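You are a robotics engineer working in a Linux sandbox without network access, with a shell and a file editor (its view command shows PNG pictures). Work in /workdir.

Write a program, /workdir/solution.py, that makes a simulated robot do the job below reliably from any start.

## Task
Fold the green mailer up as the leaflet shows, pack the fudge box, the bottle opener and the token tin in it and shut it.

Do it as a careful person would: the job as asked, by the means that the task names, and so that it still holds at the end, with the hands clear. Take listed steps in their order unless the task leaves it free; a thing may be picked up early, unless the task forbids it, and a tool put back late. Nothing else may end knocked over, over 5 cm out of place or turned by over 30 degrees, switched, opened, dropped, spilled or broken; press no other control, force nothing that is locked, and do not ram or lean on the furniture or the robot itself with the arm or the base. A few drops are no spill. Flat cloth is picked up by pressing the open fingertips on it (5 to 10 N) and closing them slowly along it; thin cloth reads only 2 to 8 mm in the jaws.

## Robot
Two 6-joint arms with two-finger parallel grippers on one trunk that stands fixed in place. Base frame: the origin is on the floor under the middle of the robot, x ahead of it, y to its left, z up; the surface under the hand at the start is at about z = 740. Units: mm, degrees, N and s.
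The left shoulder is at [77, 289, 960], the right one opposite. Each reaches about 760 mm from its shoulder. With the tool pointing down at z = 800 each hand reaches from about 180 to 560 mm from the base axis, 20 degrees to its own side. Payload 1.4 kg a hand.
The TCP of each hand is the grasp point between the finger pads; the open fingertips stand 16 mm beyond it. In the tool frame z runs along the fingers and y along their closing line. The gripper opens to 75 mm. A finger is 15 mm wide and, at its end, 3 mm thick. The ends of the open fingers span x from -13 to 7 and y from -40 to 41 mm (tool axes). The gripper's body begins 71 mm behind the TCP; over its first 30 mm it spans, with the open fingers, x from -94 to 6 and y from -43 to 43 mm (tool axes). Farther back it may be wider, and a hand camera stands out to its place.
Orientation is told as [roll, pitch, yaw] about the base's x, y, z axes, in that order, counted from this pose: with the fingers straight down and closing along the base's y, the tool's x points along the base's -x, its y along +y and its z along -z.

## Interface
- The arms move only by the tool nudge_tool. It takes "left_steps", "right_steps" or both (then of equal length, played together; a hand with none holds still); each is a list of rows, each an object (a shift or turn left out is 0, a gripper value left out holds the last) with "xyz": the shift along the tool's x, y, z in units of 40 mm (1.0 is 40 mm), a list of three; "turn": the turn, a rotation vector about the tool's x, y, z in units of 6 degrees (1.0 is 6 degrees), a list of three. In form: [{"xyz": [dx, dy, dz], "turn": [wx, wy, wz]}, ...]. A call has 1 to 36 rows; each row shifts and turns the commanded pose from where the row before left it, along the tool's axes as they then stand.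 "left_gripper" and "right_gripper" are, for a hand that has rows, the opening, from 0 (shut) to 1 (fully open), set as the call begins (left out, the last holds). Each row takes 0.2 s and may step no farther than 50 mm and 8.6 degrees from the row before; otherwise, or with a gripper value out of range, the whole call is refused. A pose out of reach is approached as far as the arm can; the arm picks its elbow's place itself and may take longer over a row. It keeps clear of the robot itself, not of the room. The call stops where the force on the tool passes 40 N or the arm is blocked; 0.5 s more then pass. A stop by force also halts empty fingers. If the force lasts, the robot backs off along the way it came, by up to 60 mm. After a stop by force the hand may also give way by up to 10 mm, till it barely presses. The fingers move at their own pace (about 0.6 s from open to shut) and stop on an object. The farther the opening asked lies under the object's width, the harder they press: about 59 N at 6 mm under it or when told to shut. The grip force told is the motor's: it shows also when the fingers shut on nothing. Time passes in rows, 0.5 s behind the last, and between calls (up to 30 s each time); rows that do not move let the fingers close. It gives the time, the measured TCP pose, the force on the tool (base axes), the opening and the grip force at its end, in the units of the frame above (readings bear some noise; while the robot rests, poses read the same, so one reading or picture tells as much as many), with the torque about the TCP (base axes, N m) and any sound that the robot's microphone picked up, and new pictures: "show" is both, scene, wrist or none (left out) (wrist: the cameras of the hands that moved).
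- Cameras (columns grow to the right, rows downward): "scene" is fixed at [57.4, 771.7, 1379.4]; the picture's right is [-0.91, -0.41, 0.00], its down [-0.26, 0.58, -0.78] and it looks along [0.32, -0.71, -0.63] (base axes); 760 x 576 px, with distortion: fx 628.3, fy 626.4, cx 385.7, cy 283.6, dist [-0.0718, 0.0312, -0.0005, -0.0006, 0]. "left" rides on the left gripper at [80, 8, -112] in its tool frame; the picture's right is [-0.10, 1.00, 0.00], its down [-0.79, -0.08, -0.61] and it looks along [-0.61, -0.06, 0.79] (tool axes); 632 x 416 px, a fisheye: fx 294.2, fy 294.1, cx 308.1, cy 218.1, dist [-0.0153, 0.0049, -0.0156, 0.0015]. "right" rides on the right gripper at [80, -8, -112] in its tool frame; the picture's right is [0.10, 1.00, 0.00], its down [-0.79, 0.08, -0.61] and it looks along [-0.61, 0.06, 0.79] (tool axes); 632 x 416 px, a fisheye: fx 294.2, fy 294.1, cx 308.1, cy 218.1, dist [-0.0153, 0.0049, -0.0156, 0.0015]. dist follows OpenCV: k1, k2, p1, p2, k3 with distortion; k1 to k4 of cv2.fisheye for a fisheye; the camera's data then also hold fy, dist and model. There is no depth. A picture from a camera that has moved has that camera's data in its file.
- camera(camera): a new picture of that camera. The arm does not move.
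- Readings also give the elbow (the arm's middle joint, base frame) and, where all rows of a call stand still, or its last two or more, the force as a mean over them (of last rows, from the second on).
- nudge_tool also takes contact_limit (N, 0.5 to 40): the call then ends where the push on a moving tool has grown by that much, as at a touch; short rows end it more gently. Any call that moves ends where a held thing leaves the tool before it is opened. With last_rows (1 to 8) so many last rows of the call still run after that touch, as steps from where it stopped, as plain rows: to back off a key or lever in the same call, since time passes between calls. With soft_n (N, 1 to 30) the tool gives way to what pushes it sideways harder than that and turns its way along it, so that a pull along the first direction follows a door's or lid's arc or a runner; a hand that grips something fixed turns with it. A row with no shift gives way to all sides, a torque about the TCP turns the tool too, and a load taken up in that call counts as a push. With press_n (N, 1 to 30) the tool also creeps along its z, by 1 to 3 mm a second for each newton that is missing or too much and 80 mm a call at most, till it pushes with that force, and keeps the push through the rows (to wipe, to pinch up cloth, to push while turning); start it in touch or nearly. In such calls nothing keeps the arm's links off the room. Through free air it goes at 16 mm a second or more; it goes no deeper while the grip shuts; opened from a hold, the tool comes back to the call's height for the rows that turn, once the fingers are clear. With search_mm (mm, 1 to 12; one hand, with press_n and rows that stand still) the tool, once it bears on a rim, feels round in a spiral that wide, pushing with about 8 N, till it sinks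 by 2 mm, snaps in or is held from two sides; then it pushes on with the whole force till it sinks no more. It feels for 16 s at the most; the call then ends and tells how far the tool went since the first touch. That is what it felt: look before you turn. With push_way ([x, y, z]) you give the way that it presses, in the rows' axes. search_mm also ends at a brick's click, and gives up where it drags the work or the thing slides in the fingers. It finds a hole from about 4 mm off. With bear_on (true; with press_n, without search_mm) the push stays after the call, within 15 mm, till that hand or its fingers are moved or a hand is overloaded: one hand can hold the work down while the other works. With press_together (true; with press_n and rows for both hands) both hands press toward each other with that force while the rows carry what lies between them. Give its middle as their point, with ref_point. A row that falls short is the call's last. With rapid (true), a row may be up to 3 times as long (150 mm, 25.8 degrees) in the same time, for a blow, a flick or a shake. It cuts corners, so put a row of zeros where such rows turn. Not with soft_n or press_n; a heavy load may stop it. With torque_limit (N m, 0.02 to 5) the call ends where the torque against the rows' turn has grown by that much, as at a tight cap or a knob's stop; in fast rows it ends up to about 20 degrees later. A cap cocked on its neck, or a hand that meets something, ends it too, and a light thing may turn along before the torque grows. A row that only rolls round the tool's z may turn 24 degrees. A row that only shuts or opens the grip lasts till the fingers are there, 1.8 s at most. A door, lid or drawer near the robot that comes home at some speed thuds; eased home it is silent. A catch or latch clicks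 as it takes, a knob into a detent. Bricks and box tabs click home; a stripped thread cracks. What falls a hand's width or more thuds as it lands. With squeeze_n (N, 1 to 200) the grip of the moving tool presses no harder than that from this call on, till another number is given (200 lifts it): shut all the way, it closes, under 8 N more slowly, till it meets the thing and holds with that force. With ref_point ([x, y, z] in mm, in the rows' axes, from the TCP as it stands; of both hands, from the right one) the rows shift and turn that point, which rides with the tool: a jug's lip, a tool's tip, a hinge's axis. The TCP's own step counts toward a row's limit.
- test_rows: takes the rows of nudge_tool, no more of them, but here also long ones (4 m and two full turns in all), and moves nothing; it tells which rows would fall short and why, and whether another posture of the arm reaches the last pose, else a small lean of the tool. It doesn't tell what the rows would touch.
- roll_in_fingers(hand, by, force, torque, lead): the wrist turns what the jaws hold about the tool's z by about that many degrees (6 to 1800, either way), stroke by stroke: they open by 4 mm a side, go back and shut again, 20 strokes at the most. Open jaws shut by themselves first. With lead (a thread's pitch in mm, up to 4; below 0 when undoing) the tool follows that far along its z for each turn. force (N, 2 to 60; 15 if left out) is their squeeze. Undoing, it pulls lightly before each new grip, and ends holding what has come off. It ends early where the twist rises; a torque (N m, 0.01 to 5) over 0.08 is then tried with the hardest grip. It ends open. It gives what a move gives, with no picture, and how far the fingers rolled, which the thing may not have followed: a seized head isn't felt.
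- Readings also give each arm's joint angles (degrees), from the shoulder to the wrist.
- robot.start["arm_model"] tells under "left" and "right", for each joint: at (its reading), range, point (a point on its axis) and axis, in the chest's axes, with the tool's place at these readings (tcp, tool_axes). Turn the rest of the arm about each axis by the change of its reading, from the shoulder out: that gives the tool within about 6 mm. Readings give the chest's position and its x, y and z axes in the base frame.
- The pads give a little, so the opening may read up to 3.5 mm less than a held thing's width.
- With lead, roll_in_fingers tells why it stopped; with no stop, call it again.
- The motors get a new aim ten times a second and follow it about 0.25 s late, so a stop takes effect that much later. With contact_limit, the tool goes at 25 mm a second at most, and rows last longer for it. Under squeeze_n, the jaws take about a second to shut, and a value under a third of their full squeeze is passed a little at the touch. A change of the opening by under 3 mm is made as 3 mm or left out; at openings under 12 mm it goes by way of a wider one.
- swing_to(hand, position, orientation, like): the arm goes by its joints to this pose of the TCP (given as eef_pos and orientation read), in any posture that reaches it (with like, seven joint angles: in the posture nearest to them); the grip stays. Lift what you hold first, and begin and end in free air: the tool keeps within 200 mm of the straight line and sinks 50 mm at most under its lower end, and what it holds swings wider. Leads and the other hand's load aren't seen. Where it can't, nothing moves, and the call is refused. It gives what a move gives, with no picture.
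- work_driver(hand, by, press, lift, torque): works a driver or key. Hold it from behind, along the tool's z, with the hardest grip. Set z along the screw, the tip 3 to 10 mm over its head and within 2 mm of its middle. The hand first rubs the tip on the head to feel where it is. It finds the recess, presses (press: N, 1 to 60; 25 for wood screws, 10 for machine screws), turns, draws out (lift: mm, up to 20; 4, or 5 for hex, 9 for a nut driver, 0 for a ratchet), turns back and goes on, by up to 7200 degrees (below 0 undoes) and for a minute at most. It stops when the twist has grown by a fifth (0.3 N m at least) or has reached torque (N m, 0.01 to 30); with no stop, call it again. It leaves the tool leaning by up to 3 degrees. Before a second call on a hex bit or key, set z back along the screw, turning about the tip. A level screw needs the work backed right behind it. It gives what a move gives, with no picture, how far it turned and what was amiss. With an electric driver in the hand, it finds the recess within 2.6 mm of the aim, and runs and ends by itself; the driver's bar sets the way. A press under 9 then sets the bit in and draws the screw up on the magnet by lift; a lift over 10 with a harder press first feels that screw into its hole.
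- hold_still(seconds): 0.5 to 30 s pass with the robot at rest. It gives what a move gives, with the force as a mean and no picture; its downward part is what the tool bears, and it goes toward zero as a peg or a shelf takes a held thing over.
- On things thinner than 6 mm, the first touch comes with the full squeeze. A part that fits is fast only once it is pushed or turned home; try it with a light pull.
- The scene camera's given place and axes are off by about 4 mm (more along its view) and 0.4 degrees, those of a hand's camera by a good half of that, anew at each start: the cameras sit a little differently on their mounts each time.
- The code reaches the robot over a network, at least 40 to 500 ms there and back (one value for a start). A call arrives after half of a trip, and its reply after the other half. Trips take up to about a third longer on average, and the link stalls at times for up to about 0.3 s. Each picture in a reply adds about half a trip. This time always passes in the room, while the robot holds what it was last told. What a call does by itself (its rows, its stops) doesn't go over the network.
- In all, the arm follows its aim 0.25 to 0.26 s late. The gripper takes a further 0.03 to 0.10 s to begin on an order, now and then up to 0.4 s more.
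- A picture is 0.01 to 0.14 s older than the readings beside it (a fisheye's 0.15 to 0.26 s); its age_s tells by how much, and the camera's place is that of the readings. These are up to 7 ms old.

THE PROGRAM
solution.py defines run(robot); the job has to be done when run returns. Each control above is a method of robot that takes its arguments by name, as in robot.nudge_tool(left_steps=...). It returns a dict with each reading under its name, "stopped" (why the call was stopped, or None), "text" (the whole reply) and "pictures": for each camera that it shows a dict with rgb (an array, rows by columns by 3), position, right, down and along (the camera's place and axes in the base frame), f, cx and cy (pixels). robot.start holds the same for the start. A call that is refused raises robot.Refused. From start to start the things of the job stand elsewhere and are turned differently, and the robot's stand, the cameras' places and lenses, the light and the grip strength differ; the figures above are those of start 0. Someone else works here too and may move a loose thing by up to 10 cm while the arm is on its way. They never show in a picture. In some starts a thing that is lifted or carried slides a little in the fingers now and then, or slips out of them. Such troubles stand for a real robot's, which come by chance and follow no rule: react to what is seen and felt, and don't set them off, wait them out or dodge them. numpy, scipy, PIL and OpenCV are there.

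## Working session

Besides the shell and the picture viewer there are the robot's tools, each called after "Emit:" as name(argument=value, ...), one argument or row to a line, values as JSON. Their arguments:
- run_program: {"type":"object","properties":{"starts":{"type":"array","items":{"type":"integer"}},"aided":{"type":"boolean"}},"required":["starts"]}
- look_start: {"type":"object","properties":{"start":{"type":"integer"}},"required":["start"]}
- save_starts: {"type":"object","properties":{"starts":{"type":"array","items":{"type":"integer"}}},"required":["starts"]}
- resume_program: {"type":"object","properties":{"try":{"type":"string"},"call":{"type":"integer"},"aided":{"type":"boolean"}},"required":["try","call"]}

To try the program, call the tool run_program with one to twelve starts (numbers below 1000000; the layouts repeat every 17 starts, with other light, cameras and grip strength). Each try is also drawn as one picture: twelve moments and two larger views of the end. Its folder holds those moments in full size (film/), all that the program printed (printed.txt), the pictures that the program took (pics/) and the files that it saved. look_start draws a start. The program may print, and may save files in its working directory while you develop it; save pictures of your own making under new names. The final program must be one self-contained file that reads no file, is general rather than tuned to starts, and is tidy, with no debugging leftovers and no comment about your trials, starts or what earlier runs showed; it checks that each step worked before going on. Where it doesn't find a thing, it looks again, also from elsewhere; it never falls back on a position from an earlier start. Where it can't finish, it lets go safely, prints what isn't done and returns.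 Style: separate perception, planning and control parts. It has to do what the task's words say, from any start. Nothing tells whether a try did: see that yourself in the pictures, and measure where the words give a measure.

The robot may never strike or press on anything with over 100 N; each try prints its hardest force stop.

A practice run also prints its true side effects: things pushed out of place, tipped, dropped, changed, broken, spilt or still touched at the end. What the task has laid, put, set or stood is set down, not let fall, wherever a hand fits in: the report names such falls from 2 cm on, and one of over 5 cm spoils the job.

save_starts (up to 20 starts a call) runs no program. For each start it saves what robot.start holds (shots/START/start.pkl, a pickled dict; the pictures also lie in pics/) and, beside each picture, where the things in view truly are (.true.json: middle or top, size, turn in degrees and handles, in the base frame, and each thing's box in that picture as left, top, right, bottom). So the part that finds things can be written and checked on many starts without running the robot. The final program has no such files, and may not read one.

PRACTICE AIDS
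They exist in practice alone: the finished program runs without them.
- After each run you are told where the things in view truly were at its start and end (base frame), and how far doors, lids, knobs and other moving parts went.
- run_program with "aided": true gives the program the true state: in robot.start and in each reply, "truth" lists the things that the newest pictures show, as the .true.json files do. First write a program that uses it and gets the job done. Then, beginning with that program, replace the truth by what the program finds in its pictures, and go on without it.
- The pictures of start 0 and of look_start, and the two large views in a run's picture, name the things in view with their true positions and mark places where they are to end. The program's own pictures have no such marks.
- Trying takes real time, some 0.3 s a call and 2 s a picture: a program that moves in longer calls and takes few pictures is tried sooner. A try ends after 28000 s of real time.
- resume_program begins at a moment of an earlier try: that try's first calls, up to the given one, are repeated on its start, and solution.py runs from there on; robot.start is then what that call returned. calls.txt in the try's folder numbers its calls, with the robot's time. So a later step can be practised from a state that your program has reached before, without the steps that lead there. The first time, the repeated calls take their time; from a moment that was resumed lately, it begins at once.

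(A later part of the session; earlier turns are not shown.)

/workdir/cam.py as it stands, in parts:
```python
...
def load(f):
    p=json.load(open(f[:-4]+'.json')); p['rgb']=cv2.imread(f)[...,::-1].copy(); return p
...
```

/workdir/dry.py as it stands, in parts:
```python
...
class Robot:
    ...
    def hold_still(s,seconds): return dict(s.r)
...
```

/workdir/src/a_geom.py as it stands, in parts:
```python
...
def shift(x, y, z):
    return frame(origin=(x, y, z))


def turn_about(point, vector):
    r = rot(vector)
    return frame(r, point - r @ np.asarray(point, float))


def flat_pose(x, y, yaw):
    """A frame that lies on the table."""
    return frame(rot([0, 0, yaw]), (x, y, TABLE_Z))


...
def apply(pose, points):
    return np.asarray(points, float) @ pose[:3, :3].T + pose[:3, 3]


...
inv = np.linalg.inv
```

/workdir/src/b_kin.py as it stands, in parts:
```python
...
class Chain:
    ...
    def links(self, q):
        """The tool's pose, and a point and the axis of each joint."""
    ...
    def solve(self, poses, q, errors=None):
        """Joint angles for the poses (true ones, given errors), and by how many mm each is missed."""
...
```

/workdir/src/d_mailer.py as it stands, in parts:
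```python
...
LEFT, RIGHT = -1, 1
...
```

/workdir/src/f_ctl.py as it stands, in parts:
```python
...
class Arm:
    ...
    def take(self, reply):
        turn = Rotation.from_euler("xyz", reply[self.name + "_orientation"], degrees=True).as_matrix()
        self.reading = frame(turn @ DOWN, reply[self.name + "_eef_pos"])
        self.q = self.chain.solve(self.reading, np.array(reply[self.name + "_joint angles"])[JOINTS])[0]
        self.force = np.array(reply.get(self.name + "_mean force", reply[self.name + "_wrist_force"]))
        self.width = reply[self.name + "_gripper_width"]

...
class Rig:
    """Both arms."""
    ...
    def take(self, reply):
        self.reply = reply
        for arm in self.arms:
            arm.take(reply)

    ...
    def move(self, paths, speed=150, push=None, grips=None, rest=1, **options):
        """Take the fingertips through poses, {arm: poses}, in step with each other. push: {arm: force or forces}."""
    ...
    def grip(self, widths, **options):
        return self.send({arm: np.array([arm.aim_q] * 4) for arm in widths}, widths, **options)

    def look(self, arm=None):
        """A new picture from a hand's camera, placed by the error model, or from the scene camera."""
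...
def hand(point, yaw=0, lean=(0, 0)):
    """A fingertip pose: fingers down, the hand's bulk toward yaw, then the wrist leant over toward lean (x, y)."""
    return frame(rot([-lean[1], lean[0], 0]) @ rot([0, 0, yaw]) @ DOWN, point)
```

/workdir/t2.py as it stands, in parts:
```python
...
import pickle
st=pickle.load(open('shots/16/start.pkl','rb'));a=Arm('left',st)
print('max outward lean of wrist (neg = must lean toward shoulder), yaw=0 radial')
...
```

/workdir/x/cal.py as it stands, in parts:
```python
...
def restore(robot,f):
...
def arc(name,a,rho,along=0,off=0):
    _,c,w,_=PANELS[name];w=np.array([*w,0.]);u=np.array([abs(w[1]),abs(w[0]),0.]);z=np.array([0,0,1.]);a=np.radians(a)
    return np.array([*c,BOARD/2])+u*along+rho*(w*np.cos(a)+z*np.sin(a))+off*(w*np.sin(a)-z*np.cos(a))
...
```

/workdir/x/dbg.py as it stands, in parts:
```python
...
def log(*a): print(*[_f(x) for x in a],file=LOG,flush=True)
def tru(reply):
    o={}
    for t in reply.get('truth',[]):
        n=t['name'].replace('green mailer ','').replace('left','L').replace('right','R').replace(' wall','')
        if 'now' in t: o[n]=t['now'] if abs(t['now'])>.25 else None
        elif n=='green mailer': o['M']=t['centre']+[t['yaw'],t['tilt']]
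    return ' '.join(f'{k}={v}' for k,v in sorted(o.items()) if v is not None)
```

```bash
cd /workdir; cat runs/009_start16/log.txt | cut -c1-260; ls runs/009_start16/pics; tail -c 2500 runs/009_start16/printed.txt
```

```text
above [193.7, -23.1, 10.5] w 74.9 0.0 F [0.6, 2.0, -3.7] M=[449.0, 8.0, 742.0, -94.0, 0]
down [195.3, -28.1, 3.9] w 74.9 0.1 F [2.2, 0.5, 16.6] M=[449.0, 8.0, 742.0, -94.0, 0] R top=1.1
shut [195.2, -28.0, 4.0] w 73.3 8.6 F [1.3, 0.7, 19.3] M=[448.0, 8.0, 742.0, -94.0, 0] R top=1.1
4 [195.0, -27.3, 6.6] w 73.3 7.7 F [4.0, -4.9, 15.4] M=[448.0, 8.0, 742.0, -94.0, 0] R inner=2.7 R top=3.1
8 [194.7, -27.4, 9.0] w 72.9 6.3 F [4.1, -3.7, 15.7] M=[448.0, 8.0, 742.0, -94.0, 0] R inner=4.9 R top=5.0
14 [193.6, -27.4, 12.7] w 72.6 5.0 F [3.2, -4.1, 14.7] M=[448.0, 8.0, 742.0, -94.0, 0] R inner=8.2 R top=8.3
22 [191.9, -27.2, 17.9] w 72.3 2.7 F [3.4, -4.0, 14.1] M=[448.0, 8.0, 742.0, -94.0, 0] R inner=12.6 R top=13.1
32 [191.0, -27.8, 22.9] w 65.7 6.5 F [3.5, -2.5, 12.8] M=[449.0, 9.0, 742.0, -94.0, 0] R inner=16.8 R top=18.2
40 [188.0, -28.3, 26.6] w 65.3 4.7 F [4.2, -2.6, 11.6] M=[449.0, 9.0, 742.0, -94.0, 0] R inner=25.3 R top=18.1
open [189.9, -28.5, 28.9] w 74.2 0.1 F [2.6, -1.4, 11.7] M=[449.0, 9.0, 742.0, -94.0, 0] R inner=7.2 R top=3.5
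up [202.1, -25.4, 83.5] w 74.9 0.2 F [-4.6, 5.1, -1.3] M=[448.0, 9.0, 742.0, -94.0, 0] R inner=7.2 R top=3.5
above [45.2, -86.1, 9.9] w 74.9 0.0 F [0.2, 0.0, 1.9] M=[448.0, 9.0, 742.0, -94.0, 0] R inner=7.2 R top=3.5
down [47.7, -90.9, 2.7] w 74.9 0.0 F [1.0, -1.5, 17.5] M=[448.0, 9.0, 742.0, -94.0, 0] R inner=7.2 R outer=0.3 R top=3.6
shut [48.0, -88.4, 2.6] w 69.3 3.3 F [0.8, -0.8, 18.1] M=[448.0, 9.0, 742.0, -94.0, 0] R inner=7.2 R outer=0.3 R top=3.6
4 [47.6, -88.6, 5.5] w 66.0 3.9 F [4.2, -5.7, 14.8] M=[448.0, 9.0, 741.0, -94.0, 0] R inner=7.2 R top=3.7 front=5.2
8 [47.6, -88.2, 7.5] w 65.7 3.5 F [3.0, -6.8, 12.9] M=[448.0, 9.0, 741.0, -94.0, 0] R inner=7.2 R top=3.7 front=9.0
14 [47.8, -81.2, 9.3] w 45.5 0.0 F [1.5, -2.4, 12.4] M=[446.0, 9.0, 742.0, -94.0, 0] R inner=7.2 R top=3.7
20 [47.3, -75.5, 7.9] w 20.8 0.0 F [2.4, -4.0, 9.9] M=[443.0, 9.0, 742.0, -95.0, 0] R inner=7.2 R top=3.8
open [46.3, -105.9, 19.0] w 74.2 0.0 F [-1.2, -0.9, 13.3] M=[438.0, 9.0, 742.0, -95.0, 0] R inner=7.2 R top=3.8
up [42.4, -99.8, 72.6] w 74.9 0.0 F [-4.0, 5.0, -1.1] M=[439.0, 8.0, 742.0, -95.0, 0] R inner=7.2 R top=3.8
050_scene.json
050_scene.png
059_right.json
059_right.png
067_right.json
067_right.png
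068_scene.json
068_scene.png
079_right.json
079_right.png
085_right.json
085_right.png
086_scene.json
086_scene.png
```

```bash
cd /workdir && cat >> x/cal.py <<'E'
def snapshots(rig):
    """dev: pickle the rig after every reply, keyed by the robot's time"""
    f=open('snap.pkl','wb');take=Rig.take
    def t(self,reply):
        take(self,reply)
        pickle.dump((round(reply['t'],2),{a.name:{n:v for n,v in a.__dict__.items() if n!='chain'} for a in self.arms}),f);f.flush()
    Rig.take=t
def resume(robot,run):
    rig,k=restore(robot,'/workdir/runs/005_start16/cal.pkl')
    if run:
        f=open(f'/workdir/runs/{run}_start16/snap.pkl','rb');S=[]
        while 1:
            try:S.append(pickle.load(f))
            except EOFError:break
        t,A=min(S,key=lambda s:abs(s[0]-robot.start['t']))
        for a in rig.arms:a.__dict__.update(A[a.name])
        log('resumed',t,robot.start['t'])
    snapshots(rig);return rig,k
def true_M(rig):
    t=[t for t in rig.reply['truth'] if t['name']=='green mailer'][0]
    return flat_pose(*t['centre'][:2],t['yaw'])
E
cat > x/e8.py <<'E'
def run(robot):
    rig,k=resume(robot,None);M=k['M'];L,R=rig.arms;Q=M[:3,:3]
    def st(t,arm=R): log(round(rig.reply['t'],1),t,(inv(M)@arm.pose)[:3,3],'w',arm.width,rig.reply.get(arm.name+'_grip_force'),'F',Q.T@arm.force,tru(rig.reply))
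    def wr(f,r): f=np.array(f,float);return np.r_[Q@f,Q@np.cross(r,f)/1000]
    rig.move({L:hand([300,380,900],0)},speed=200);rig.look()
    def pinch(A,out,yaw,lean,sq,N,angles):
        out=np.array([*out,0.]);A=np.array([*A,2.6]);ax=np.cross(out,[0,0,1])
        c=A+37.5*out
        P=turn_about(A,ax*-2)@hand(c,yaw,lean)
        rig.move({R:[M@shift(0,0,50)@P,M@shift(0,0,8)@P]},grips={R:75},rest=2,squeeze_n=sq);st('above')
        rig.move({R:M@P},push={R:wr([0,0,-N],-20*out)},speed=40,rest=2);st('down')
        rig.grip({R:0});st('shut')
        P=shift(*((R.width/2-37.5)*out))@P
        for a in angles:
            rig.move({R:M@turn_about(A,ax*a)@P},push={R:wr([0,0,-N],-35*out)},speed=50,rest=1);st(a)
        rig.grip({R:75});st('open')
        rig.move({R:M@shift(*(15*out+[0,0,60]))@turn_about(A,ax*a)@P},speed=100);st('up')
    pinch((157,-25),(1,0),90,(0,-12),2,15,[8,22,40])
    o=(90,(35,-15));nm=('outer',RIGHT)
    rig.move({L:[M@hand([-70,0,90],90,(-30,-15)),M@hand([-70,0,20],90,(-30,-15))],R:[M@hand([260,0,60],*o),M@hand([250,0,5],*o)]},grips={R:0},squeeze_n=200)
    rig.move({L:M@hand([-70,0,4],90,(-30,-15)),R:M@hand([218,0,4],*o)},push={L:np.array([0,0,-15])},speed=50);st('under')
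    def go(way,speed=80): rig.move({R:[M@hand(arc(nm,a,r,0,4),*o) for a,r in way]},speed=speed)
    go([(15,116),(30,110)]);st('30');go([(45,90),(60,55)]);st('60')
    def release(a):
        go([(b,55) for b in np.arange(a-15,90,-15)]);rig.move({R:M@hand([215,0,25],*o)},speed=120);st('release')
    release(60);rig.look()
    for top,hold in((90,0),(90,8),(120,0),(150,0),(175,0),(175,8)):
        rig.move({R:M@hand([160,0,35],*o)},speed=120)
        go([(b,55) for b in np.r_[np.arange(60,top,15),top]],120);st(top)
        if hold: rig.take(robot.hold_still(seconds=hold));st('held')
        release(top)
    rig.take(robot.hold_still(seconds=8));st('wait');rig.look()
E
./mk e8
```

```text
  File "/workdir/solution.py", line 500, in move
    poses = nudged(way[leg], steps[leg] * (at - leg)[:, None])
                             ~~~~~^^^^^
IndexError: index -1 is out of bounds for axis 0 with size 0
```

Emit:
resume_program(
  try="005_start16",
  call=35,
  aided=true,
)

```text
start 16: the program crashed; ended at 116 s after 14 calls; force stops 0; side effects: invite box is still touched; invite box right roll is still touched; invite box right inner is still touched; picture: runs/010_start16/film.png
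truly, at the start (base frame, mm): green mailer middle [448.0, 8.0, 741.0], turned -94.0 degrees; fudge box middle [599.0, 433.0, 748.0], turned 173.0 degrees; green mailer inside top [452.0, 7.0, 743.0], turned -94.0 degrees; bottle opener middle [699.0, -274.0, 748.0], turned -14.0 degrees; token tin middle [587.0, -212.0, 748.0], turned 62.0 degrees; green mailer left front ear middle [367.0, 134.0, 741.0], turned to -0.0 degrees (shut 90.0, open 0.0); green mailer front wall middle [358.0, 13.0, 741.0], turned to -0.0 degrees (shut 90.0, open 0.0); green mailer left outer wall middle [456.0, 137.0, 741.0], turned to -0.0 degrees (shut 90.0, open 0.0); green mailer left wall top middle [459.0, 172.0, 741.0], turned to 0.0 degrees (shut 90.0, open 0.0); green mailer right front ear middle [351.0, -108.0, 741.0], turned to -0.0 degrees (shut 90.0, open 0.0); green mailer left inner wall middle [461.0, 206.0, 741.0], turned to 0.0 degrees (shut 90.0, open 0.0); green mailer left back ear middle [545.0, 123.0, 741.0], turned to 0.0 degrees (shut 90.0, open 0.0); green mailer right outer wall middle [440.0, -122.0, 741.0], turned to -0.0 degrees (shut 90.0, open 0.0); green mailer back wall middle [538.0, 2.0, 741.0], turned to -0.0 degrees (shut 90.0, open 0.0); green mailer right wall top middle [437.0, -157.0, 741.0], turned to 0.0 degrees (shut 90.0, open 0.0); green mailer right inner wall middle [435.0, -191.0, 741.0], turned to 0.0 degrees (shut 90.0, open 0.0)
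truly, at the end (base frame, mm): green mailer middle [449.0, 9.0, 741.0], turned -94.0 degrees; fudge box middle [599.0, 433.0, 748.0], turned 173.0 degrees; green mailer inside top [453.0, 9.0, 743.0], turned -94.0 degrees; bottle opener middle [699.0, -274.0, 748.0], turned -14.0 degrees; token tin middle [587.0, -212.0, 748.0], turned 62.0 degrees; green mailer right wall top middle [439.0, -134.0, 791.0], turned to 18.0 degrees (shut 90.0, open 0.0); green mailer right inner wall middle [439.0, -142.0, 824.0], turned to 12.4 degrees (shut 90.0, open 0.0); green mailer right outer wall middle [441.0, -111.0, 765.0], turned to 46.8 degrees (shut 90.0, open 0.0); green mailer left outer wall middle [457.0, 139.0, 742.0], turned to 0.3 degrees (shut 90.0, open 0.0); green mailer left wall top middle [459.0, 173.0, 742.0], turned to 0.0 degrees (shut 90.0, open 0.0); green mailer left front ear middle [367.0, 136.0, 742.0], turned to 0.1 degrees (shut 90.0, open 0.0); green mailer right front ear middle [352.0, -106.0, 742.0], turned to 0.0 degrees (shut 90.0, open 0.0); green mailer right back ear middle [530.0, -118.0, 742.0], turned to -0.0 degrees (shut 90.0, open 0.0); green mailer left back ear middle [545.0, 124.0, 742.0], turned to 0.2 degrees (shut 90.0, open 0.0); green mailer front wall middle [358.0, 15.0, 742.0], turned to 0.0 degrees (shut 90.0, open 0.0); green mailer left inner wall middle [461.0, 208.0, 742.0], turned to -0.0 degrees (shut 90.0, open 0.0)
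truly, parts that move: green mailer left front ear turns from 90 (shut) to 0 (open) degrees: -0 at the start, -0 to 0.1 on the way, 0.1 at the end; green mailer front wall turns from 90 (shut) to 0 (open) degrees: -0 at the start, -0 to 0.1 on the way, 0 at the end; green mailer left outer wall turns from 90 (shut) to 0 (open) degrees: -0 at the start, -0 to 0.3 on the way, 0.3 at the end; green mailer left wall top turns from 90 (shut) to 0 (open) degrees: 0 at the start, 0 to 0 on the way, 0 at the end; green mailer right front ear turns from 90 (shut) to 0 (open) degrees: -0 at the start, -0 to -0 on the way, 0 at the end; green mailer left inner wall turns from 90 (shut) to 0 (open) degrees: 0 at the start, 0 to 0 on the way, -0 at the end; green mailer left back ear turns from 90 (shut) to 0 (open) degrees: 0 at the start, 0 to 0.2 on the way, 0.2 at the end; green mailer right outer wall turns from 90 (shut) to 0 (open) degrees: -0 at the start, -1.5 to 46.8 on the way, 46.8 at the end
Traceback (most recent call last):
  File "solution.py", line 638, in run
    release(60);rig.look()
    ~~~~~~~^^^^
  File "solution.py", line 637, in release
    go([(b,55) for b in np.arange(a-15,90,-15)]);rig.move({R:M@hand([215,0,25],*o)},speed=120);st('release')
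    ~~^^^^^^^^^^^^^^^^^^^^^^^^^^^^^^^^^^^^^^^^^^
  File "solution.py", line 634, in go
    def go(way,speed=80): rig.move({R:[M@hand(arc(nm,a,r,0,4),*o) for a,r in way]},speed=speed)
                          ~~~~~~~~^^^^^^^^^^^^^^^^^^^^^^^^^^^^^^^^^^^^^^^^^^^^^^^^^^^^^^^^^^^^^
  File "solution.py", line 500, in move
    poses = nudged(way[leg], steps[leg] * (at - leg)[:, None])
                             ~~~~~^^^^^
IndexError: index -1 is out of bounds for axis 0 with size 0
```

```bash
cd /workdir; cat $(./last)/log.txt | cut -c1-260
```

```text
86.4 above [198.9, -32.8, 5.4] w 74.9 0.0 F [0.8, 1.0, 2.4] M=[449.0, 8.0, 742.0, -94.0, 0]
88.0 down [197.9, -28.7, 3.7] w 74.9 0.0 F [2.5, -1.6, 21.6] M=[449.0, 8.0, 742.0, -94.0, 0] R top=1.2
94.4 shut [197.4, -28.5, 3.5] w 69.3 6.6 F [2.6, -0.8, 23.2] M=[449.0, 8.0, 742.0, -94.0, 0] R inner=-0.3 R top=1.6
96.2 8 [196.7, -28.5, 8.9] w 69.0 4.7 F [3.9, -4.0, 19.7] M=[449.0, 8.0, 742.0, -94.0, 0] R inner=5.2 R top=5.1
98.5 22 [194.2, -28.3, 17.5] w 68.6 2.4 F [2.7, -3.2, 17.6] M=[449.0, 8.0, 742.0, -94.0, 0] R inner=12.6 R top=12.9
101.6 40 [186.4, -30.4, 21.3] w 50.2 0.0 F [2.9, -0.9, 11.7] M=[449.0, 10.0, 742.0, -94.0, 0] R inner=6.0 R outer=-1.3 R top=0.8
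103.4 open [195.3, -30.2, 29.7] w 74.2 0.0 F [0.3, 1.5, 13.7] M=[449.0, 9.0, 742.0, -94.0, 0] R inner=6.0 R outer=-1.5 R top=0.5
105.5 up [203.0, -23.1, 83.4] w 74.9 0.1 F [-5.0, 4.8, -1.1] M=[449.0, 9.0, 742.0, -94.0, 0] R inner=6.0 R top=4.4
111.5 under [224.2, 0.6, 3.3] w 0.0 40.0 F [3.3, 4.7, -1.8] L outer=0.3 M=[448.0, 9.0, 741.0, -94.0, 0] R inner=6.1 R top=4.5
113.4 30 [205.1, 0.1, 47.9] w 0.0 40.0 F [2.9, -1.4, -2.0] L outer=0.3 M=[448.0, 9.0, 741.0, -94.0, 0] R inner=20.5 R outer=7.9 R top=19.3
115.4 60 [140.7, -0.3, 41.0] w 0.0 39.2 F [4.2, -5.5, 3.6] L outer=0.3 M=[449.0, 9.0, 741.0, -94.0, 0] R inner=12.4 R outer=46.8 R top=18.0
```

```bash
cd /workdir && sed -i 's/go(\[(b,55) for b in np.arange(a-15,90,-15)\]);/go([(b,55) for b in np.arange(a,min(a-1,90),-15)]);/' x/e8.py && ./mk e8
```

```text
dry ok 39 calls 70 s
```

Emit:
resume_program(
  try="005_start16",
  call=35,
  aided=true,
)

```text
start 16: the program ran to its end; ended at 190 s after 45 calls; force stops 2, the hardest at 40 N; side effects: invite box is still touched; invite box right inner is still touched; picture: runs/011_start16/film.png
truly, at the start (base frame, mm): green mailer middle [448.0, 8.0, 741.0], turned -94.0 degrees; fudge box middle [599.0, 433.0, 748.0], turned 173.0 degrees; green mailer inside top [452.0, 7.0, 743.0], turned -94.0 degrees; bottle opener middle [699.0, -274.0, 748.0], turned -14.0 degrees; token tin middle [587.0, -212.0, 748.0], turned 62.0 degrees; green mailer left front ear middle [367.0, 134.0, 741.0], turned to -0.0 degrees (shut 90.0, open 0.0); green mailer front wall middle [358.0, 13.0, 741.0], turned to -0.0 degrees (shut 90.0, open 0.0); green mailer left outer wall middle [456.0, 137.0, 741.0], turned to -0.0 degrees (shut 90.0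, open 0.0); green mailer left wall top middle [459.0, 172.0, 741.0], turned to 0.0 degrees (shut 90.0, open 0.0); green mailer right front ear middle [351.0, -108.0, 741.0], turned to -0.0 degrees (shut 90.0, open 0.0); green mailer left inner wall middle [461.0, 206.0, 741.0], turned to 0.0 degrees (shut 90.0, open 0.0); green mailer left back ear middle [545.0, 123.0, 741.0], turned to 0.0 degrees (shut 90.0, open 0.0); green mailer right outer wall middle [440.0, -122.0, 741.0], turned to -0.0 degrees (shut 90.0, open 0.0); green mailer back wall middle [538.0, 2.0, 741.0], turned to -0.0 degrees (shut 90.0, open 0.0); green mailer right wall top middle [437.0, -157.0, 741.0], turned to 0.0 degrees (shut 90.0, open 0.0); green mailer right inner wall middle [435.0, -191.0, 741.0], turned to 0.0 degrees (shut 90.0, open 0.0)
truly, at the end (base frame, mm): green mailer middle [454.0, 9.0, 742.0], turned -91.0 degrees; fudge box middle [599.0, 433.0, 748.0], turned 173.0 degrees; green mailer inside top [458.0, 9.0, 743.0], turned -91.0 degrees; bottle opener middle [699.0, -274.0, 748.0], turned -14.0 degrees; token tin middle [587.0, -212.0, 748.0], turned 62.0 degrees; green mailer right inner wall middle [452.0, -189.0, 752.0], turned to 5.9 degrees (shut 90.0, open 0.0); green mailer left outer wall middle [455.0, 139.0, 742.0], turned to 0.2 degrees (shut 90.0, open 0.0); green mailer right wall top middle [452.0, -156.0, 742.0], turned to 11.8 degrees (shut 90.0, open 0.0); green mailer left front ear middle [366.0, 131.0, 742.0], turned to 0.3 degrees (shut 90.0, open 0.0); green mailer left wall top middle [456.0, 174.0, 742.0], turned to -0.0 degrees (shut 90.0, open 0.0); green mailer right outer wall middle [452.0, -121.0, 742.0], turned to -0.5 degrees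 (shut 90.0, open 0.0); green mailer front wall middle [364.0, 10.0, 742.0], turned to 0.0 degrees (shut 90.0, open 0.0); green mailer left inner wall middle [456.0, 208.0, 742.0], turned to -0.0 degrees (shut 90.0, open 0.0); green mailer left back ear middle [545.0, 129.0, 742.0], turned to 0.3 degrees (shut 90.0, open 0.0); green mailer right front ear middle [363.0, -111.0, 742.0], turned to -0.0 degrees (shut 90.0, open 0.0); green mailer back wall middle [545.0, 8.0, 742.0], turned to -0.0 degrees (shut 90.0, open 0.0)
truly, parts that move: green mailer left front ear turns from 90 (shut) to 0 (open) degrees: -0 at the start, -0 to 0.3 on the way, 0.3 at the end; green mailer front wall turns from 90 (shut) to 0 (open) degrees: -0 at the start, -0 to 0.1 on the way, 0 at the end; green mailer left outer wall turns from 90 (shut) to 0 (open) degrees: -0 at the start, -0 to 0.3 on the way, 0.2 at the end; green mailer left wall top turns from 90 (shut) to 0 (open) degrees: 0 at the start, 0 to 0 on the way, -0 at the end; green mailer right front ear turns from 90 (shut) to 0 (open) degrees: -0 at the start, -0 to -0 on the way, -0 at the end; green mailer left inner wall turns from 90 (shut) to 0 (open) degrees: 0 at the start, 0 to 0 on the way, -0 at the end; green mailer left back ear turns from 90 (shut) to 0 (open) degrees: 0 at the start, 0 to 0.3 on the way, 0.3 at the end; green mailer right outer wall turns from 90 (shut) to 0 (open) degrees: -0 at the start, -1.1 to 8.3 on the way, -0.5 at the end
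```

```bash
cd /workdir; cat $(./last)/log.txt | cut -c1-260
```

```text
86.4 above [198.9, -32.8, 5.4] w 74.9 0.0 F [0.8, 1.0, 2.4] M=[449.0, 8.0, 742.0, -94.0, 0]
88.0 down [198.1, -28.4, 3.7] w 74.9 0.0 F [2.5, -1.4, 21.5] M=[449.0, 8.0, 742.0, -94.0, 0] R top=1.2
94.4 shut [197.7, -28.4, 3.8] w 69.3 7.2 F [2.2, 0.1, 23.3] M=[449.0, 8.0, 742.0, -94.0, 0] R inner=-0.3 R top=1.6
96.3 8 [196.6, -28.0, 8.8] w 69.0 4.8 F [4.8, -4.9, 18.5] M=[449.0, 8.0, 742.0, -94.0, 0] R inner=5.1 R top=4.9
98.5 22 [194.0, -27.9, 17.4] w 68.6 2.3 F [2.6, -3.1, 18.0] M=[449.0, 8.0, 742.0, -94.0, 0] R inner=12.6 R top=12.8
101.1 40 [188.9, -29.1, 25.9] w 62.0 4.3 F [4.0, -1.6, 14.6] M=[449.0, 9.0, 742.0, -94.0, 0] R inner=29.3 R top=13.8
102.9 open [193.2, -29.0, 29.3] w 74.2 0.1 F [3.7, -1.4, 14.6] M=[449.0, 9.0, 742.0, -94.0, 0] R inner=8.1 R outer=-0.9 R top=0.8
105.0 up [202.8, -24.4, 82.9] w 74.9 0.1 F [-5.3, 5.4, -1.1] M=[449.0, 9.0, 742.0, -94.0, 0] R inner=8.1 R top=4.2
STOP stopped in row 16 (right hand): the force on the tool passed its limit at 40 N (the readings are from after the stop); the commanded pose is now the measured one []
STOP stopped in row 6 (right hand): the force on the tool passed its limit at 40 N (the readings are from after the stop); the commanded pose is now the measured one []
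111.5 under [237.0, 0.2, 4.2] w 0.0 0.1 F [-1.7, -1.0, 0.8] M=[449.0, 9.0, 741.0, -94.0, 0] R inner=8.1 R top=4.2
113.6 30 [208.1, -2.4, 49.2] w 0.0 0.2 F [3.1, -1.7, -1.6] M=[450.0, 10.0, 741.0, -93.0, 0] R inner=24.1 R outer=4.6 R top=18.9
115.6 60 [138.6, -2.7, 44.5] w 0.0 0.1 F [4.1, -5.0, 2.6] M=[450.0, 10.0, 741.0, -93.0, 0] R inner=31.7 R outer=5.6 R top=91.6
118.6 release [222.2, -5.8, 22.9] w 0.0 0.1 F [-1.0, -5.2, 2.8] M=[451.0, 10.0, 741.0, -92.0, 0] R inner=14.7 R top=48.0
122.3 90 [109.3, -3.9, 53.5] w 0.0 0.0 F [2.4, -0.8, -2.7] M=[453.0, 11.0, 741.0, -91.0, 0] R inner=27.4 R outer=8.3 R top=108.1
125.6 release [222.6, -7.0, 21.6] w 0.0 0.0 F [-1.5, -5.6, 1.2] M=[453.0, 11.0, 741.0, -91.0, 0] R inner=14.7 R top=57.5
128.8 90 [108.2, -4.1, 54.1] w 0.0 0.1 F [1.3, -1.6, -2.9] M=[454.0, 11.0, 741.0, -91.0, 0] R inner=26.0 R outer=5.1 R top=110.3
137.7 held [107.1, -3.2, 55.5] w 0.0 0.1 F [1.3, -0.4, -2.8] M=[454.0, 11.0, 741.0, -91.0, 0] R inner=25.9 R outer=5.0 R top=110.0
140.9 release [217.7, -5.4, 25.1] w 0.0 0.0 F [-2.5, -5.3, 2.9] L back ear=0.3 L front ear=0.3 L outer=0.3 M=[454.0, 10.0, 742.0, -91.0, 0] R inner=4.3 R outer=-1.1 R top=13.4
144.3 120 [76.4, -5.8, 48.7] w 0.0 0.1 F [2.2, -6.5, 2.0] L back ear=0.3 L front ear=0.3 L outer=0.3 M=[454.0, 10.0, 741.0, -91.0, 0] R inner=9.8 R top=33.5
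147.8 release [217.1, -4.8, 24.4] w 0.0 0.1 F [-1.7, -7.0, 2.2] L back ear=0.3 L front ear=0.3 L outer=0.3 M=[454.0, 10.0, 742.0, -91.0, 0] R inner=5.5 R outer=-0.8 R top=12.1
151.5 150 [56.7, -7.2, 28.7] w 0.0 0.1 F [2.8, -4.9, 1.8] L back ear=0.3 L front ear=0.3 L outer=0.3 M=[454.0, 10.0, 741.0, -91.0, 0] R inner=9.8 R top=31.8
155.3 release [216.4, -6.4, 23.9] w 0.0 0.1 F [-0.9, -5.3, 2.7] L back ear=0.3 L front ear=0.3 L outer=0.3 M=[454.0, 9.0, 742.0, -91.0, 0] R inner=5.5 R outer=-0.8 R top=11.8
159.4 175 [46.6, -5.5, 8.4] w 0.0 0.0 F [2.5, -5.2, 3.2] L back ear=0.3 L front ear=0.3 L outer=0.3 M=[454.0, 9.0, 741.0, -91.0, 0] R top=30.5
163.6 release [218.1, -6.2, 24.9] w 0.0 0.0 F [-1.9, -5.4, 2.1] L back ear=0.3 L front ear=0.3 L outer=0.3 M=[454.0, 9.0, 742.0, -91.0, 0] R inner=5.8 R outer=-0.6 R top=12.1
167.5 175 [47.3, -6.2, 8.7] w 0.0 0.2 F [2.4, -5.6, 2.6] L back ear=0.3 L front ear=0.3 L outer=0.3 M=[454.0, 9.0, 741.0, -91.0, 0] R top=29.7
176.3 held [46.2, -4.0, 9.3] w 0.0 0.1 F [2.7, -4.5, 2.4] L back ear=0.3 L front ear=0.3 L outer=0.3 M=[454.0, 9.0, 741.0, -91.0, 0] R top=29.7
180.7 release [218.0, -5.8, 24.8] w 0.0 0.1 F [-1.1, -5.3, 1.0] L back ear=0.3 L front ear=0.3 M=[454.0, 9.0, 742.0, -91.0, 0] R inner=5.9 R outer=-0.5 R top=11.8
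189.4 wait [218.4, -5.2, 24.8] w 0.0 0.1 F [-1.2, -4.5, 2.0] L back ear=0.3 L front ear=0.3 M=[454.0, 9.0, 742.0, -91.0, 0] R inner=5.9 R outer=-0.5 R top=11.8
```

```bash
cd /workdir && cat src/[a-y]_*.py > /tmp/lib.py && cat > col0.py <<'E'
import pickle,re,sys
exec(open('/tmp/lib.py').read())
D=pickle.load(open('runs/008_start16/col.pkl','rb'))
st=pickle.load(open('shots/16/start.pkl','rb'))
A=[Arm(n,st) for n in('left','right')]
from collections import Counter
print(Counter(re.sub(r'[\d.]+','#',d[2])[:110] for d in D).most_common(8))
out=[]
for PL,PR,t in D:
    m=re.search(r'row (\d+): the arm would meet the other arm; short by ([\d.]+)',t)
    if 'short' in t and not m: continue
    out.append((A[0].chain.solve(PL,A[0].q)[0],A[1].chain.solve(PR,A[1].q)[0],int(m[1]) if m else 99,float(m[2]) if m else 0,t[:5]))
pickle.dump(out,open('/tmp/col.pkl','wb'))
print(len(out),sorted(o[2] for o in out))
print(Counter(round(o[3]) for o in out))
for a in A:
    P,pts,ax=a.chain.links(a.q);print(np.round(apply(inv(P),pts)),np.round(ax@P[:3,:3],2))
E
python3 col0.py; ls runs/011_start16/film
```

```text
[('every row is in reach', 155), ('left hand would fall short: row # (row #: the arm would meet the other arm; short by # mm and # degrees; anoth', 43), ('right hand would fall short: row # (row #: the arm would meet the other arm; short by # mm and # degrees; anot', 13), ('right hand would fall short: row #, #, #, #, #, #, #, #, #, #, #, #, #, #, #, #, #, #, #, #, #, #, #, #, #, #,', 7), ('left hand would fall short: row #, #, #, #, #, #, #, #, #, #, #, #, #, #, #, #, #, #, #, #, #, #, #, #, #, #, ', 2)]
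211 [10, 10, 13, 13, 14, 16, 16, 16, 16, 17, 18, 19, 20, 20, 21, 21, 21, 22, 22, 22, 23, 23, 24, 25, 25, 26, 26, 26, 26, 26, 27, 27, 27, 27, 27, 27, 27, 28, 28, 29, 29, 30, 30, 30, 30, 30, 30, 31, 31, 31, 32, 33, 34, 35, 36, 36, 99, 99, 99, 99, 99, 99, 99, 99, 99, 99, 99, 99, 99, 99, 99, 99, 99, 99, 99, 99, 99, 99, 99, 99, 99, 99, 99, 99, 99, 99, 99, 99, 99, 99, 99, 99, 99, 99, 99, 99, 99, 99, 99, 99, 99, 99, 99, 99, 99, 99, 99, 99, 99, 99, 99, 99, 99, 99, 99, 99, 99, 99, 99, 99, 99, 99, 99, 99, 99, 99, 99, 99, 99, 99, 99, 99, 99, 99, 99, 99, 99, 99, 99, 99, 99, 99, 99, 99, 99, 99, 99, 99, 99, 99, 99, 99, 99, 99, 99, 99, 99, 99, 99, 99, 99, 99, 99, 99, 99, 99, 99, 99, 99, 99, 99, 99, 99, 99, 99, 99, 99, 99, 99, 99, 99, 99, 99, 99, 99, 99, 99, 99, 99, 99, 99, 99, 99, 99, 99, 99, 99, 99, 99, 99, 99, 99, 99, 99, 99, 99, 99, 99, 99, 99, 99]
Counter({0: 155, 4: 23, 5: 22, 3: 11})
[[ 200.  217.   69.]
 [ 185.  204.   29.]
 [ 146.  166. -230.]
 [ -43.   -1. -240.]
 [ -74.  -26. -166.]
 [ -44.    0. -131.]] [[ 0.    0.01  1.  ]
 [-0.66  0.75 -0.01]
 [-0.66  0.75 -0.01]
 [-0.66  0.75 -0.01]
 [-0.75 -0.66  0.  ]
 [ 0.    0.   -1.  ]]
[[ 265.  221.   30.]
 [ 248.  209.  -10.]
 [ 161.  146. -252.]
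 [ -44.   -0. -240.]
 [ -76.  -23. -166.]
 [ -44.   -0. -131.]] [[-0.   -0.01 -1.  ]
 [-0.58  0.81 -0.01]
 [-0.58  0.81 -0.01]
 [-0.58  0.81 -0.01]
 [ 0.81  0.58  0.  ]
 [ 0.   -0.    1.  ]]
00_78s.png
01_83s.png
02_94s.png
03_101s.png
04_116s.png
05_119s.png
06_138s.png
07_146s.png
08_164s.png
09_176s.png
10_190s.png
11_190s.png
```

```bash
cd /workdir && cat > col1.py <<'E'
import pickle,re,sys
exec(open('/tmp/lib.py').read())
O=pickle.load(open('/tmp/col.pkl','rb'))
st=pickle.load(open('shots/16/start.pkl','rb'))
A=[Arm(n,st) for n in('left','right')]
QL=[];QR=[];fail=[]
for ql,qr,r,s,_ in O:
    if r==99: QL.append(ql[-1]);QR.append(qr[-1]);fail.append(0)
    else: QL.append((ql[r-1]+ql[r-2])/2);QR.append((qr[r-1]+qr[r-2])/2);fail.append(1)
fail=np.array(fail,bool)
K=[a.chain.links(np.array(q)) for a,q in zip(A,(QL,QR))]
names=['tip','fing','bodyA','bodyB','bodyC','motor','cam','boom','j5','j4','fore1','fore2','elbow']
p0=np.array([[-3,0,5,12],[-25,0,-35,25],[-43,25,-85,35],[-43,-25,-85,35],[-70,0,-85,30],[-43,0,-130,35],[85,8,-118,30],[30,0,-118,25],[-43,0,-166,38],[0,0,0,38],[0,0,0,35],[0,0,0,35],[0,0,0,40]],float)
def sph(k,p,s):
    P,pts,ax=k
    c=np.einsum('nij,kj->nki',P[:,:3,:3],p[:9,:3]*[1,s,1])+P[:,None,:3,3]
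    j4,el=pts[:,3],pts[:,2]
    return np.concatenate([c,np.stack([j4,j4+.2*(el-j4),j4+.45*(el-j4),el],1)],1)
def D(p):
    a,b=sph(K[0],p,1),sph(K[1],p,-1)
    return np.linalg.norm(a[:,:,None]-b[:,None],axis=-1)-p[:,3,None]-p[:,3]
def res(x):
    p=x[:-1].reshape(-1,4);d=D(p).min((1,2))-x[-1]
    return np.r_[np.where(fail,d,np.minimum(d,0))/3,(p-p0).ravel()/12]
d=D(p0);m=d.min((1,2));print('fail',np.round(np.sort(m[fail])));print('free',np.round(np.sort(m[~fail]))[:40])
f=optimize.least_squares(res,np.r_[p0.ravel(),15],loss='soft_l1');p=f.x[:-1].reshape(-1,4)
for n,r in zip(names,p):print(n,np.round(r))
print('margin',f.x[-1]);d=D(p);m=d.min((1,2))-f.x[-1]
print('fail',np.round(np.sort(m[fail])));print('free',np.round(np.sort(m[~fail]))[:20])
from collections import Counter
print(Counter(tuple(sorted(names[i] for i in np.unravel_index(x.argmin(),x.shape))) for x in d[fail]))
E
python3 col1.py
```

```text
fail [-46. -41. -37. -35. -32. -30. -30. -30. -29. -28. -26. -20. -18. -16.
 -15. -14. -12. -12.  -9.  -9.  -9.  -7.  -6.  -5.  -5.  -4.  -1.  -0.
   3.   4.   5.   8.   9.   9.  10.  11.  12.  13.  13.  14.  14.  15.
  15.  15.  17.  17.  18.  18.  24.  26.  27.  33.  44.  45.  46.  48.]
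free [-65. -64. -61. -60. -59. -59. -58. -58. -58. -56. -56. -56. -55. -55.
 -55. -54. -54. -54. -54. -54. -54. -53. -52. -52. -51. -51. -51. -51.
 -51. -50. -49. -48. -48. -48. -48. -48. -48. -47. -47. -47.]
tip [-2. -0.  5. 12.]
fing [-20.  -4. -42.  38.]
bodyA [-31.  53. -54.  50.]
bodyB [ -52. -111.  -93.   52.]
bodyC [-91. -24. -51.  59.]
motor [ -43.   -0. -131.  -65.]
cam [ 50. -15. -96.  52.]
boom [  31.   -3. -119.  -15.]
j5 [ -96.  -41. -138.   52.]
j4 [ 0. -0.  0.  4.]
fore1 [ 0. -0. -0. 28.]
fore2 [ 0.  0.  0. 34.]
elbow [ 0. -0.  0. 40.]
margin -78.0107042751872
fail [-13. -11.  -9.  -6.  -6.  -5.  -5.  -3.  -3.  -3.  -3.  -3.  -2.  -2.
  -2.  -2.  -1.  -1.  -1.  -1.  -1.  -0.  -0.  -0.   0.   0.   0.   1.
   1.   1.   2.   2.   4.   5.   5.   6.   6.  10.  10.  11.  11.  11.
  11.  13.  14.  14.  16.  16.  17.  19.  22.  25.  26.  32.  48.  65.]
free [-26. -12. -10.  -9.  -7.  -7.  -5.  -4.  -3.  -2.  -2.  -2.  -1.  -1.
  -1.  -0.  -0.  -0.  -0.  -0.]
Counter({('bodyC', 'bodyC'): 12, ('bodyC', 'cam'): 11, ('bodyA', 'bodyC'): 6, ('bodyB', 'bodyC'): 5, ('bodyC', 'j5'): 5, ('bodyA', 'cam'): 4, ('bodyB', 'j5'): 2, ('cam', 'j5'): 2, ('bodyB', 'cam'): 2, ('bodyC', 'fing'): 2, ('bodyA', 'bodyB'): 2, ('cam', 'cam'): 1, ('cam', 'fing'): 1, ('bodyB', 'fing'): 1})
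```

View /workdir/runs/011_start16/film/04_116s.png

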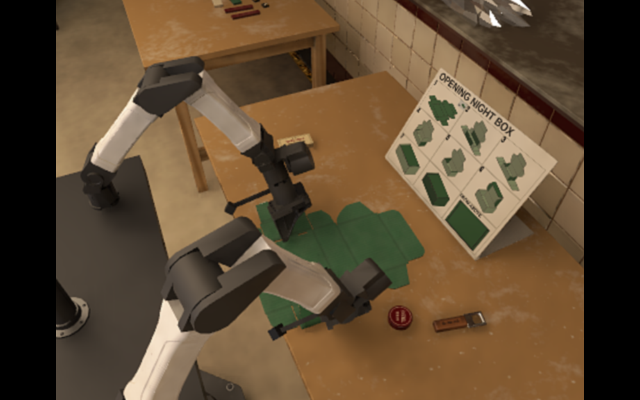

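```bash
cd /workdir && cat > col2.py <<'E'
exec(open('col1.py').read().split("names=")[0])
# candidate points: grid in tool frame, and along links
g=np.array([[x,y,z] for x in range(-120,121,20) for y in(-40,-20,0,20,40) for z in range(-180,21,20)],float)
def pts(k,s):
    P,p,ax=k
    c=np.einsum('nij,kj->nki',P[:,:3,:3],g*[1,s,1])+P[:,None,:3,3]
    return c
a,b=pts(K[0],1),pts(K[1],-1)
# for each pair: threshold = min over free; count failures explained (distance below threshold+3)
best=[]
for i in range(len(g)):
    d=np.minimum(np.linalg.norm(a[:,i,None]-b,axis=-1),np.linalg.norm(b[:,i,None]-a,axis=-1))
    th=np.sort(d[~fail],0)[1];n=(d[fail]<th).sum(0);j=n.argmax();best.append((n[j],g[i].tolist(),g[j].tolist(),round(th[j])))
best.sort(reverse=True)
for x in best[:12]:print(x)
tl,tr=K[0][0],K[1][0]
for i in np.nonzero(fail)[0][:25]:
    print(O[i][4],O[i][2],np.round(tl[i,:3,3]),np.round(tr[i,:3,3]-tl[i,:3,3]),np.round(QL[i]),np.round(QR[i]))
E
python3 col2.py
```

```text
(np.int64(19), [0.0, 0.0, -60.0], [-120.0, 40.0, 0.0], 67)
(np.int64(19), [-120.0, 40.0, 0.0], [0.0, 0.0, -60.0], 67)
(np.int64(17), [0.0, 20.0, -60.0], [-120.0, 40.0, 0.0], 60)
(np.int64(16), [20.0, 0.0, -40.0], [-120.0, 20.0, 0.0], 66)
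(np.int64(16), [0.0, -20.0, -60.0], [-120.0, 40.0, 0.0], 63)
(np.int64(16), [0.0, -20.0, -80.0], [-120.0, 40.0, 0.0], 67)
(np.int64(16), [-20.0, 0.0, -40.0], [-120.0, -40.0, 0.0], 63)
(np.int64(16), [-20.0, 0.0, -60.0], [-120.0, -40.0, -20.0], 57)
(np.int64(16), [-120.0, 40.0, 20.0], [0.0, 0.0, -60.0], 60)
(np.int64(16), [-120.0, 20.0, 0.0], [0.0, 0.0, -60.0], 62)
(np.int64(16), [-120.0, -40.0, 0.0], [-20.0, 0.0, -40.0], 63)
(np.int64(16), [-120.0, -40.0, -20.0], [-20.0, 0.0, -60.0], 57)
left  33 [314.  21. 820.] [-3. -5. 27.] [ 48.  22. 117.  28. 104.  80.] [ 39.  17. 131.  -6.  71.  52.]
left  16 [449.  99. 803.] [  47. -169.   26.] [ 40.  38. 102.  21. 112. -52.] [ 28.  40.  86.  32.  79. -57.]
left  31 [357. -27. 778.] [ -5. -24.  75.] [ 52.  32. 120.   1. 115.  93.] [ 30.  11. 134.  -4.  77.  44.]
right 10 [287. 134. 866.] [  27. -222.  -53.] [ 46.   2. 130.  30. 108.   5.] [ 49.  29. 110.  38. 107. -10.]
left  36 [481.  22. 841.] [-21.  20. -45.] [ 30.  41.  83.  30.  71. -42.] [28. 63. 59. 49. 63. 72.]
left  21 [286.  59. 830.] [  61. -125.   27.] [ 47.  18. 118.  29.  88.  -8.] [ 42.   7. 133.   9.  83. -73.]
left  16 [348.  97. 794.] [   6. -170.    9.] [ 29.  27. 117.  31.  64. -83.] [ 41.  49.  78.  63.  92. -25.]
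right 30 [344.  25. 867.] [ 55. -33. -71.] [ 59.  32.  96.  45. 115. -46.] [ 28.  37. 111.   1.  61.  33.]
left  28 [244.  43. 867.] [ 32. -55.  -1.] [ 40.  -8. 158. -14.  77.  68.] [ 70.  22. 113.  31. 121. -23.]
left  28 [395.  -7. 800.] [-20. -52. -18.] [31. 51. 78. 46. 69. 51.] [32. 47. 85. 48. 84. 22.]
right 27 [305.  40. 830.] [ 37. -63. -21.] [ 57.  16. 128.  10. 103. -32.] [ 43.  18. 136. -12.  99.  57.]
left  36 [409. -18. 785.] [-11.  20.  59.] [ 33.  39. 111.  -7.  70.  29.] [ 50.  24. 119.   3.  99. -82.]
left  20 [267.  27. 867.] [  60. -126.  -61.] [ 70.  27. 105.  46. 121. -21.] [ 34.  10. 144.  -7.  95.  49.]
left  23 [354.  87. 865.] [  3. -98. -36.] [ 36.  22. 104.  50.  75. -79.] [37. 43. 80. 64. 88. 93.]
left  24 [420.  63. 829.] [-19. -89.  32.] [ 29.  40.  85.  45.  70. -31.] [ 39.  36.  83.  55. 106.  84.]
left  22 [292.  30. 809.] [  38. -117.   26.] [ 43.  17. 131.   5.  68. -34.] [ 45.  15. 123.  29.  89. -84.]
right 31 [394.   5. 793.] [ 27. -31.  63.] [ 44.  29. 127. -22.  99.  11.] [ 38.  19. 130. -17.  79. -63.]
right 30 [475.  10. 862.] [  5. -36. -74.] [33. 41. 78. 35. 90. 25.] [ 28.  52.  74.  34.  71. -13.]
left  16 [406.  67. 810.] [ -51. -172.   15.] [ 50.  37. 107.  21. 120. -61.] [ 20.  25. 116.  26.  54. -28.]
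left  20 [388.  91. 834.] [ -59. -128.  -52.] [ 48.  27. 115.  17. 121. -33.] [ 44.  21. 144. -27. 101.  51.]
right 26 [411.  40. 806.] [-49. -72.   0.] [35. 48. 76. 50. 93. 29.] [ 39.  28. 113.  15.  78. -17.]
right 30 [310. -22. 779.] [ 27. -37.   7.] [ 49.  28. 125.   5.  96.  97.] [ 42.  19. 143. -19.  80. -59.]
left  27 [425.  66. 815.] [-59. -64. -16.] [ 30.  25. 120.  -1.  93.  34.] [ 47.  35. 101.  28.  82. -60.]
left  31 [383. -23. 823.] [ -1. -32.  -2.] [ 47.  30. 106.  19.  81. -72.] [ 35.  17. 140. -17.  70. -84.]
left  17 [399. 113. 857.] [  41. -161.  -51.] [ 38.  18. 115.  26.  97. -60.] [ 41.  32. 113.   1.  99. -51.]
```

```bash
cd /workdir && cat > col3.py <<'E'
exec(open('col1.py').read().split("names=")[0])
g=np.array([[x,y,z] for x in range(-160,141,30) for y in(-60,0,60) for z in range(-190,51,30)],float)
lab=[('tool',*x) for x in g.astype(int).tolist()]
def pts(k,s):
    P,p,ax=k
    c=[np.einsum('nij,kj->nki',P[:,:3,:3],g*[1,s,1])+P[:,None,:3,3]]
    L=list(lab)
    for i in range(1,5):
        for t in(0,.25,.5,.75):
            c.append((p[:,i]*(1-t)+p[:,i+1]*t)[:,None]);L.append(('link',i,t))
    for d in(-120,-80,-40,40,80):
        c.append((p[:,4]+d*ax[:,4]*np.sign((ax[:,4]*(p[:,4]-p[:,5])).sum(1))[:,None])[:,None]);L.append(('j5ax',d))
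    return np.concatenate(c,1),L
(a,L),(b,_)=pts(K[0],1),pts(K[1],-1)
d=np.linalg.norm(a[:,:,None].astype('f4')-b[:,None].astype('f4'),axis=-1);d=np.minimum(d,d.swapaxes(1,2))
th=d[~fail].min(0);left=fail.copy()
for it in range(8):
    n=(d[left]<th+2).sum(0);i,j=np.unravel_index(n.argmax(),n.shape);print(n.max(),L[i],L[j],th[i,j],np.round(np.sort(d[left][:,i,j])[:n.max()]))
    left&=~(d[:,i,j]<th[i,j]+2)
    if not left.any():break
for nm in[('tool',-40,0,-100),('tool',-40,0,-160),('tool',80,0,-100),('link',3,0),('tool',-10,0,-10),('tool',-10,0,-70)]:
    i=L.index(nm);print(nm,'free min',[ (m,int(th[i,L.index(m)])) for m in[('tool',-40,0,-100),('tool',-40,0,-160),('tool',80,0,-100),('link',3,0),('tool',-10,0,-10)]])
E
python3 col3.py; python3 -c "
import pickle
D=pickle.load(open('/workdir/runs/008_start16/col.pkl','rb'))
for d in [d for d in D if 'short' in d[2]][:4]: print(d[2])"
```

```text
24 ('tool', -160, 60, -10) ('tool', 20, 0, -40) 109.09965 [ 36.  36.  46.  49.  50.  56.  56.  63.  67.  71.  81.  83.  90.  91.
  93.  96.  96.  98.  99. 103. 104. 106. 108. 110.]
10 ('tool', -40, -60, 20) ('tool', -10, 0, 50) 55.376205 [34. 40. 45. 47. 47. 48. 49. 50. 54. 54.]
7 ('tool', -160, -60, -130) ('link', 4, 0.25) 41.610806 [ 7. 36. 38. 39. 42. 43. 43.]
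4 ('tool', -70, 0, -100) ('tool', 50, -60, -160) 27.677729 [13. 24. 27. 27.]
3 ('tool', -160, -60, -160) ('tool', -70, 0, -40) 95.6456 [31. 86. 96.]
3 ('tool', -160, 60, -100) ('tool', -40, 0, -160) 56.64235 [20. 45. 56.]
2 ('tool', -100, -60, 20) ('tool', -70, 0, -40) 44.038486 [37. 46.]
1 ('tool', -160, -60, -100) ('tool', 80, -60, -10) 103.9571 [100.]
('tool', -40, 0, -100) free min [(('tool', -40, 0, -100), 9), (('tool', -40, 0, -160), 24), (('tool', 80, 0, -100), 28), (('link', 3, 0), 75), (('tool', -10, 0, -10), 25)]
('tool', -40, 0, -160) free min [(('tool', -40, 0, -100), 24), (('tool', -40, 0, -160), 21), (('tool', 80, 0, -100), 21), (('link', 3, 0), 19), (('tool', -10, 0, -10), 76)]
('tool', 80, 0, -100) free min [(('tool', -40, 0, -100), 28), (('tool', -40, 0, -160), 21), (('tool', 80, 0, -100), 26), (('link', 3, 0), 20), (('tool', -10, 0, -10), 30)]
('link', 3, 0) free min [(('tool', -40, 0, -100), 75), (('tool', -40, 0, -160), 19), (('tool', 80, 0, -100), 20), (('link', 3, 0), 17), (('tool', -10, 0, -10), 136)]
('tool', -10, 0, -10) free min [(('tool', -40, 0, -100), 25), (('tool', -40, 0, -160), 76), (('tool', 80, 0, -100), 30), (('link', 3, 0), 136), (('tool', -10, 0, -10), 11)]
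('tool', -10, 0, -70) free min [(('tool', -40, 0, -100), 14), (('tool', -40, 0, -160), 26), (('tool', 80, 0, -100), 11), (('link', 3, 0), 102), (('tool', -10, 0, -10), 11)]
left hand would fall short: row 33 (row 33: the arm would meet the other arm; short by 4.0 mm and 0.0 degrees; another posture of the arm reaches the last pose)
left hand would fall short: row 16 (row 16: the arm would meet the other arm; short by 3.0 mm and 0.0 degrees; another posture of the arm reaches the last pose)
left hand would fall short: row 31 (row 31: the arm would meet the other arm; short by 5.0 mm and 0.0 degrees; another posture of the arm reaches the last pose)
right hand would fall short: row 10 (row 10: the arm would meet the other arm; short by 5.0 mm and 0.0 degrees; another posture of the arm reaches the last pose)
```

```bash
cd /workdir && cat > col4.py <<'E'
exec(open('col1.py').read().split("names=")[0])
names=['tip','fing','bodyA','bodyB','bodyC','motor','cam','boom','j5','j5m','j5n','j4','fore1','fore2']
p0=np.array([[-3,0,5,12],[-25,0,-35,25],[-43,25,-85,30],[-43,-25,-85,30],[-70,0,-85,28],[-43,0,-130,32],[85,8,-118,25],[30,0,-118,20],[-43,0,-166,35]],float)
def sph(k,s):
    P,pts,ax=k
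    c=np.einsum('nij,kj->nki',P[:,:3,:3],p0[:,:3]*[1,s,1])+P[:,None,:3,3]
    j4,el=pts[:,3],pts[:,2];w=c[:,8];out=ax[:,4]*np.sign((ax[:,4]*(pts[:,4]-w)).sum(1))[:,None]
    return np.concatenate([c,np.stack([w+65*out,j4+50*out,j4,j4+.2*(el-j4),j4+.45*(el-j4)],1)],1)
r=np.r_[p0[:,3],35,30,35,32,32]
a,b=sph(K[0],1),sph(K[1],-1)
d=np.linalg.norm(a[:,:,None]-b[:,None],axis=-1)-r[:,None]-r
for i in sorted(np.nonzero(fail)[0],key=lambda i:-d[i].min())[:30]:
    k=np.unravel_index(d[i].argmin(),d[i].shape);print(round(d[i].min()),names[k[0]],names[k[1]],O[i][3],O[i][4],end=' | ')
print((d[~fail].min((1,2))<0).mean())
E
python3 col4.py
```

```text
19 j4 j5m 4.0 left  | 15 j5m j4 5.0 left  | 15 j5m bodyB 5.0 left  | 15 j5m j5m 4.0 left  | 14 bodyB fing 4.0 left  | 14 bodyC bodyC 3.0 left  | 13 j5m j5m 4.0 left  | 12 fing bodyC 3.0 left  | 12 j5m j5m 5.0 left  | 10 j5 j5m 5.0 right | 10 j5m bodyC 3.0 left  | 9 boom bodyB 5.0 right | 9 j5m j5m 3.0 left  | 8 j5m j5m 5.0 left  | 7 j5m fore1 4.0 right | 7 j5m j5m 4.0 left  | 7 j5m j5m 3.0 left  | 6 j5m j5m 4.0 left  | 6 bodyC j5m 4.0 right | 5 cam bodyB 4.0 left  | 5 motor j5m 5.0 left  | 4 j5n j5m 4.0 left  | 4 j5m boom 5.0 left  | 4 bodyB bodyB 5.0 right | 2 j5m j5m 4.0 right | 1 j5m j5 5.0 left  | 0 j5m bodyB 5.0 left  | 0 j5m j5m 3.0 left  | 0 cam j5m 3.0 left  | -1 j5m j5m 4.0 left  | 0.9419354838709677
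```

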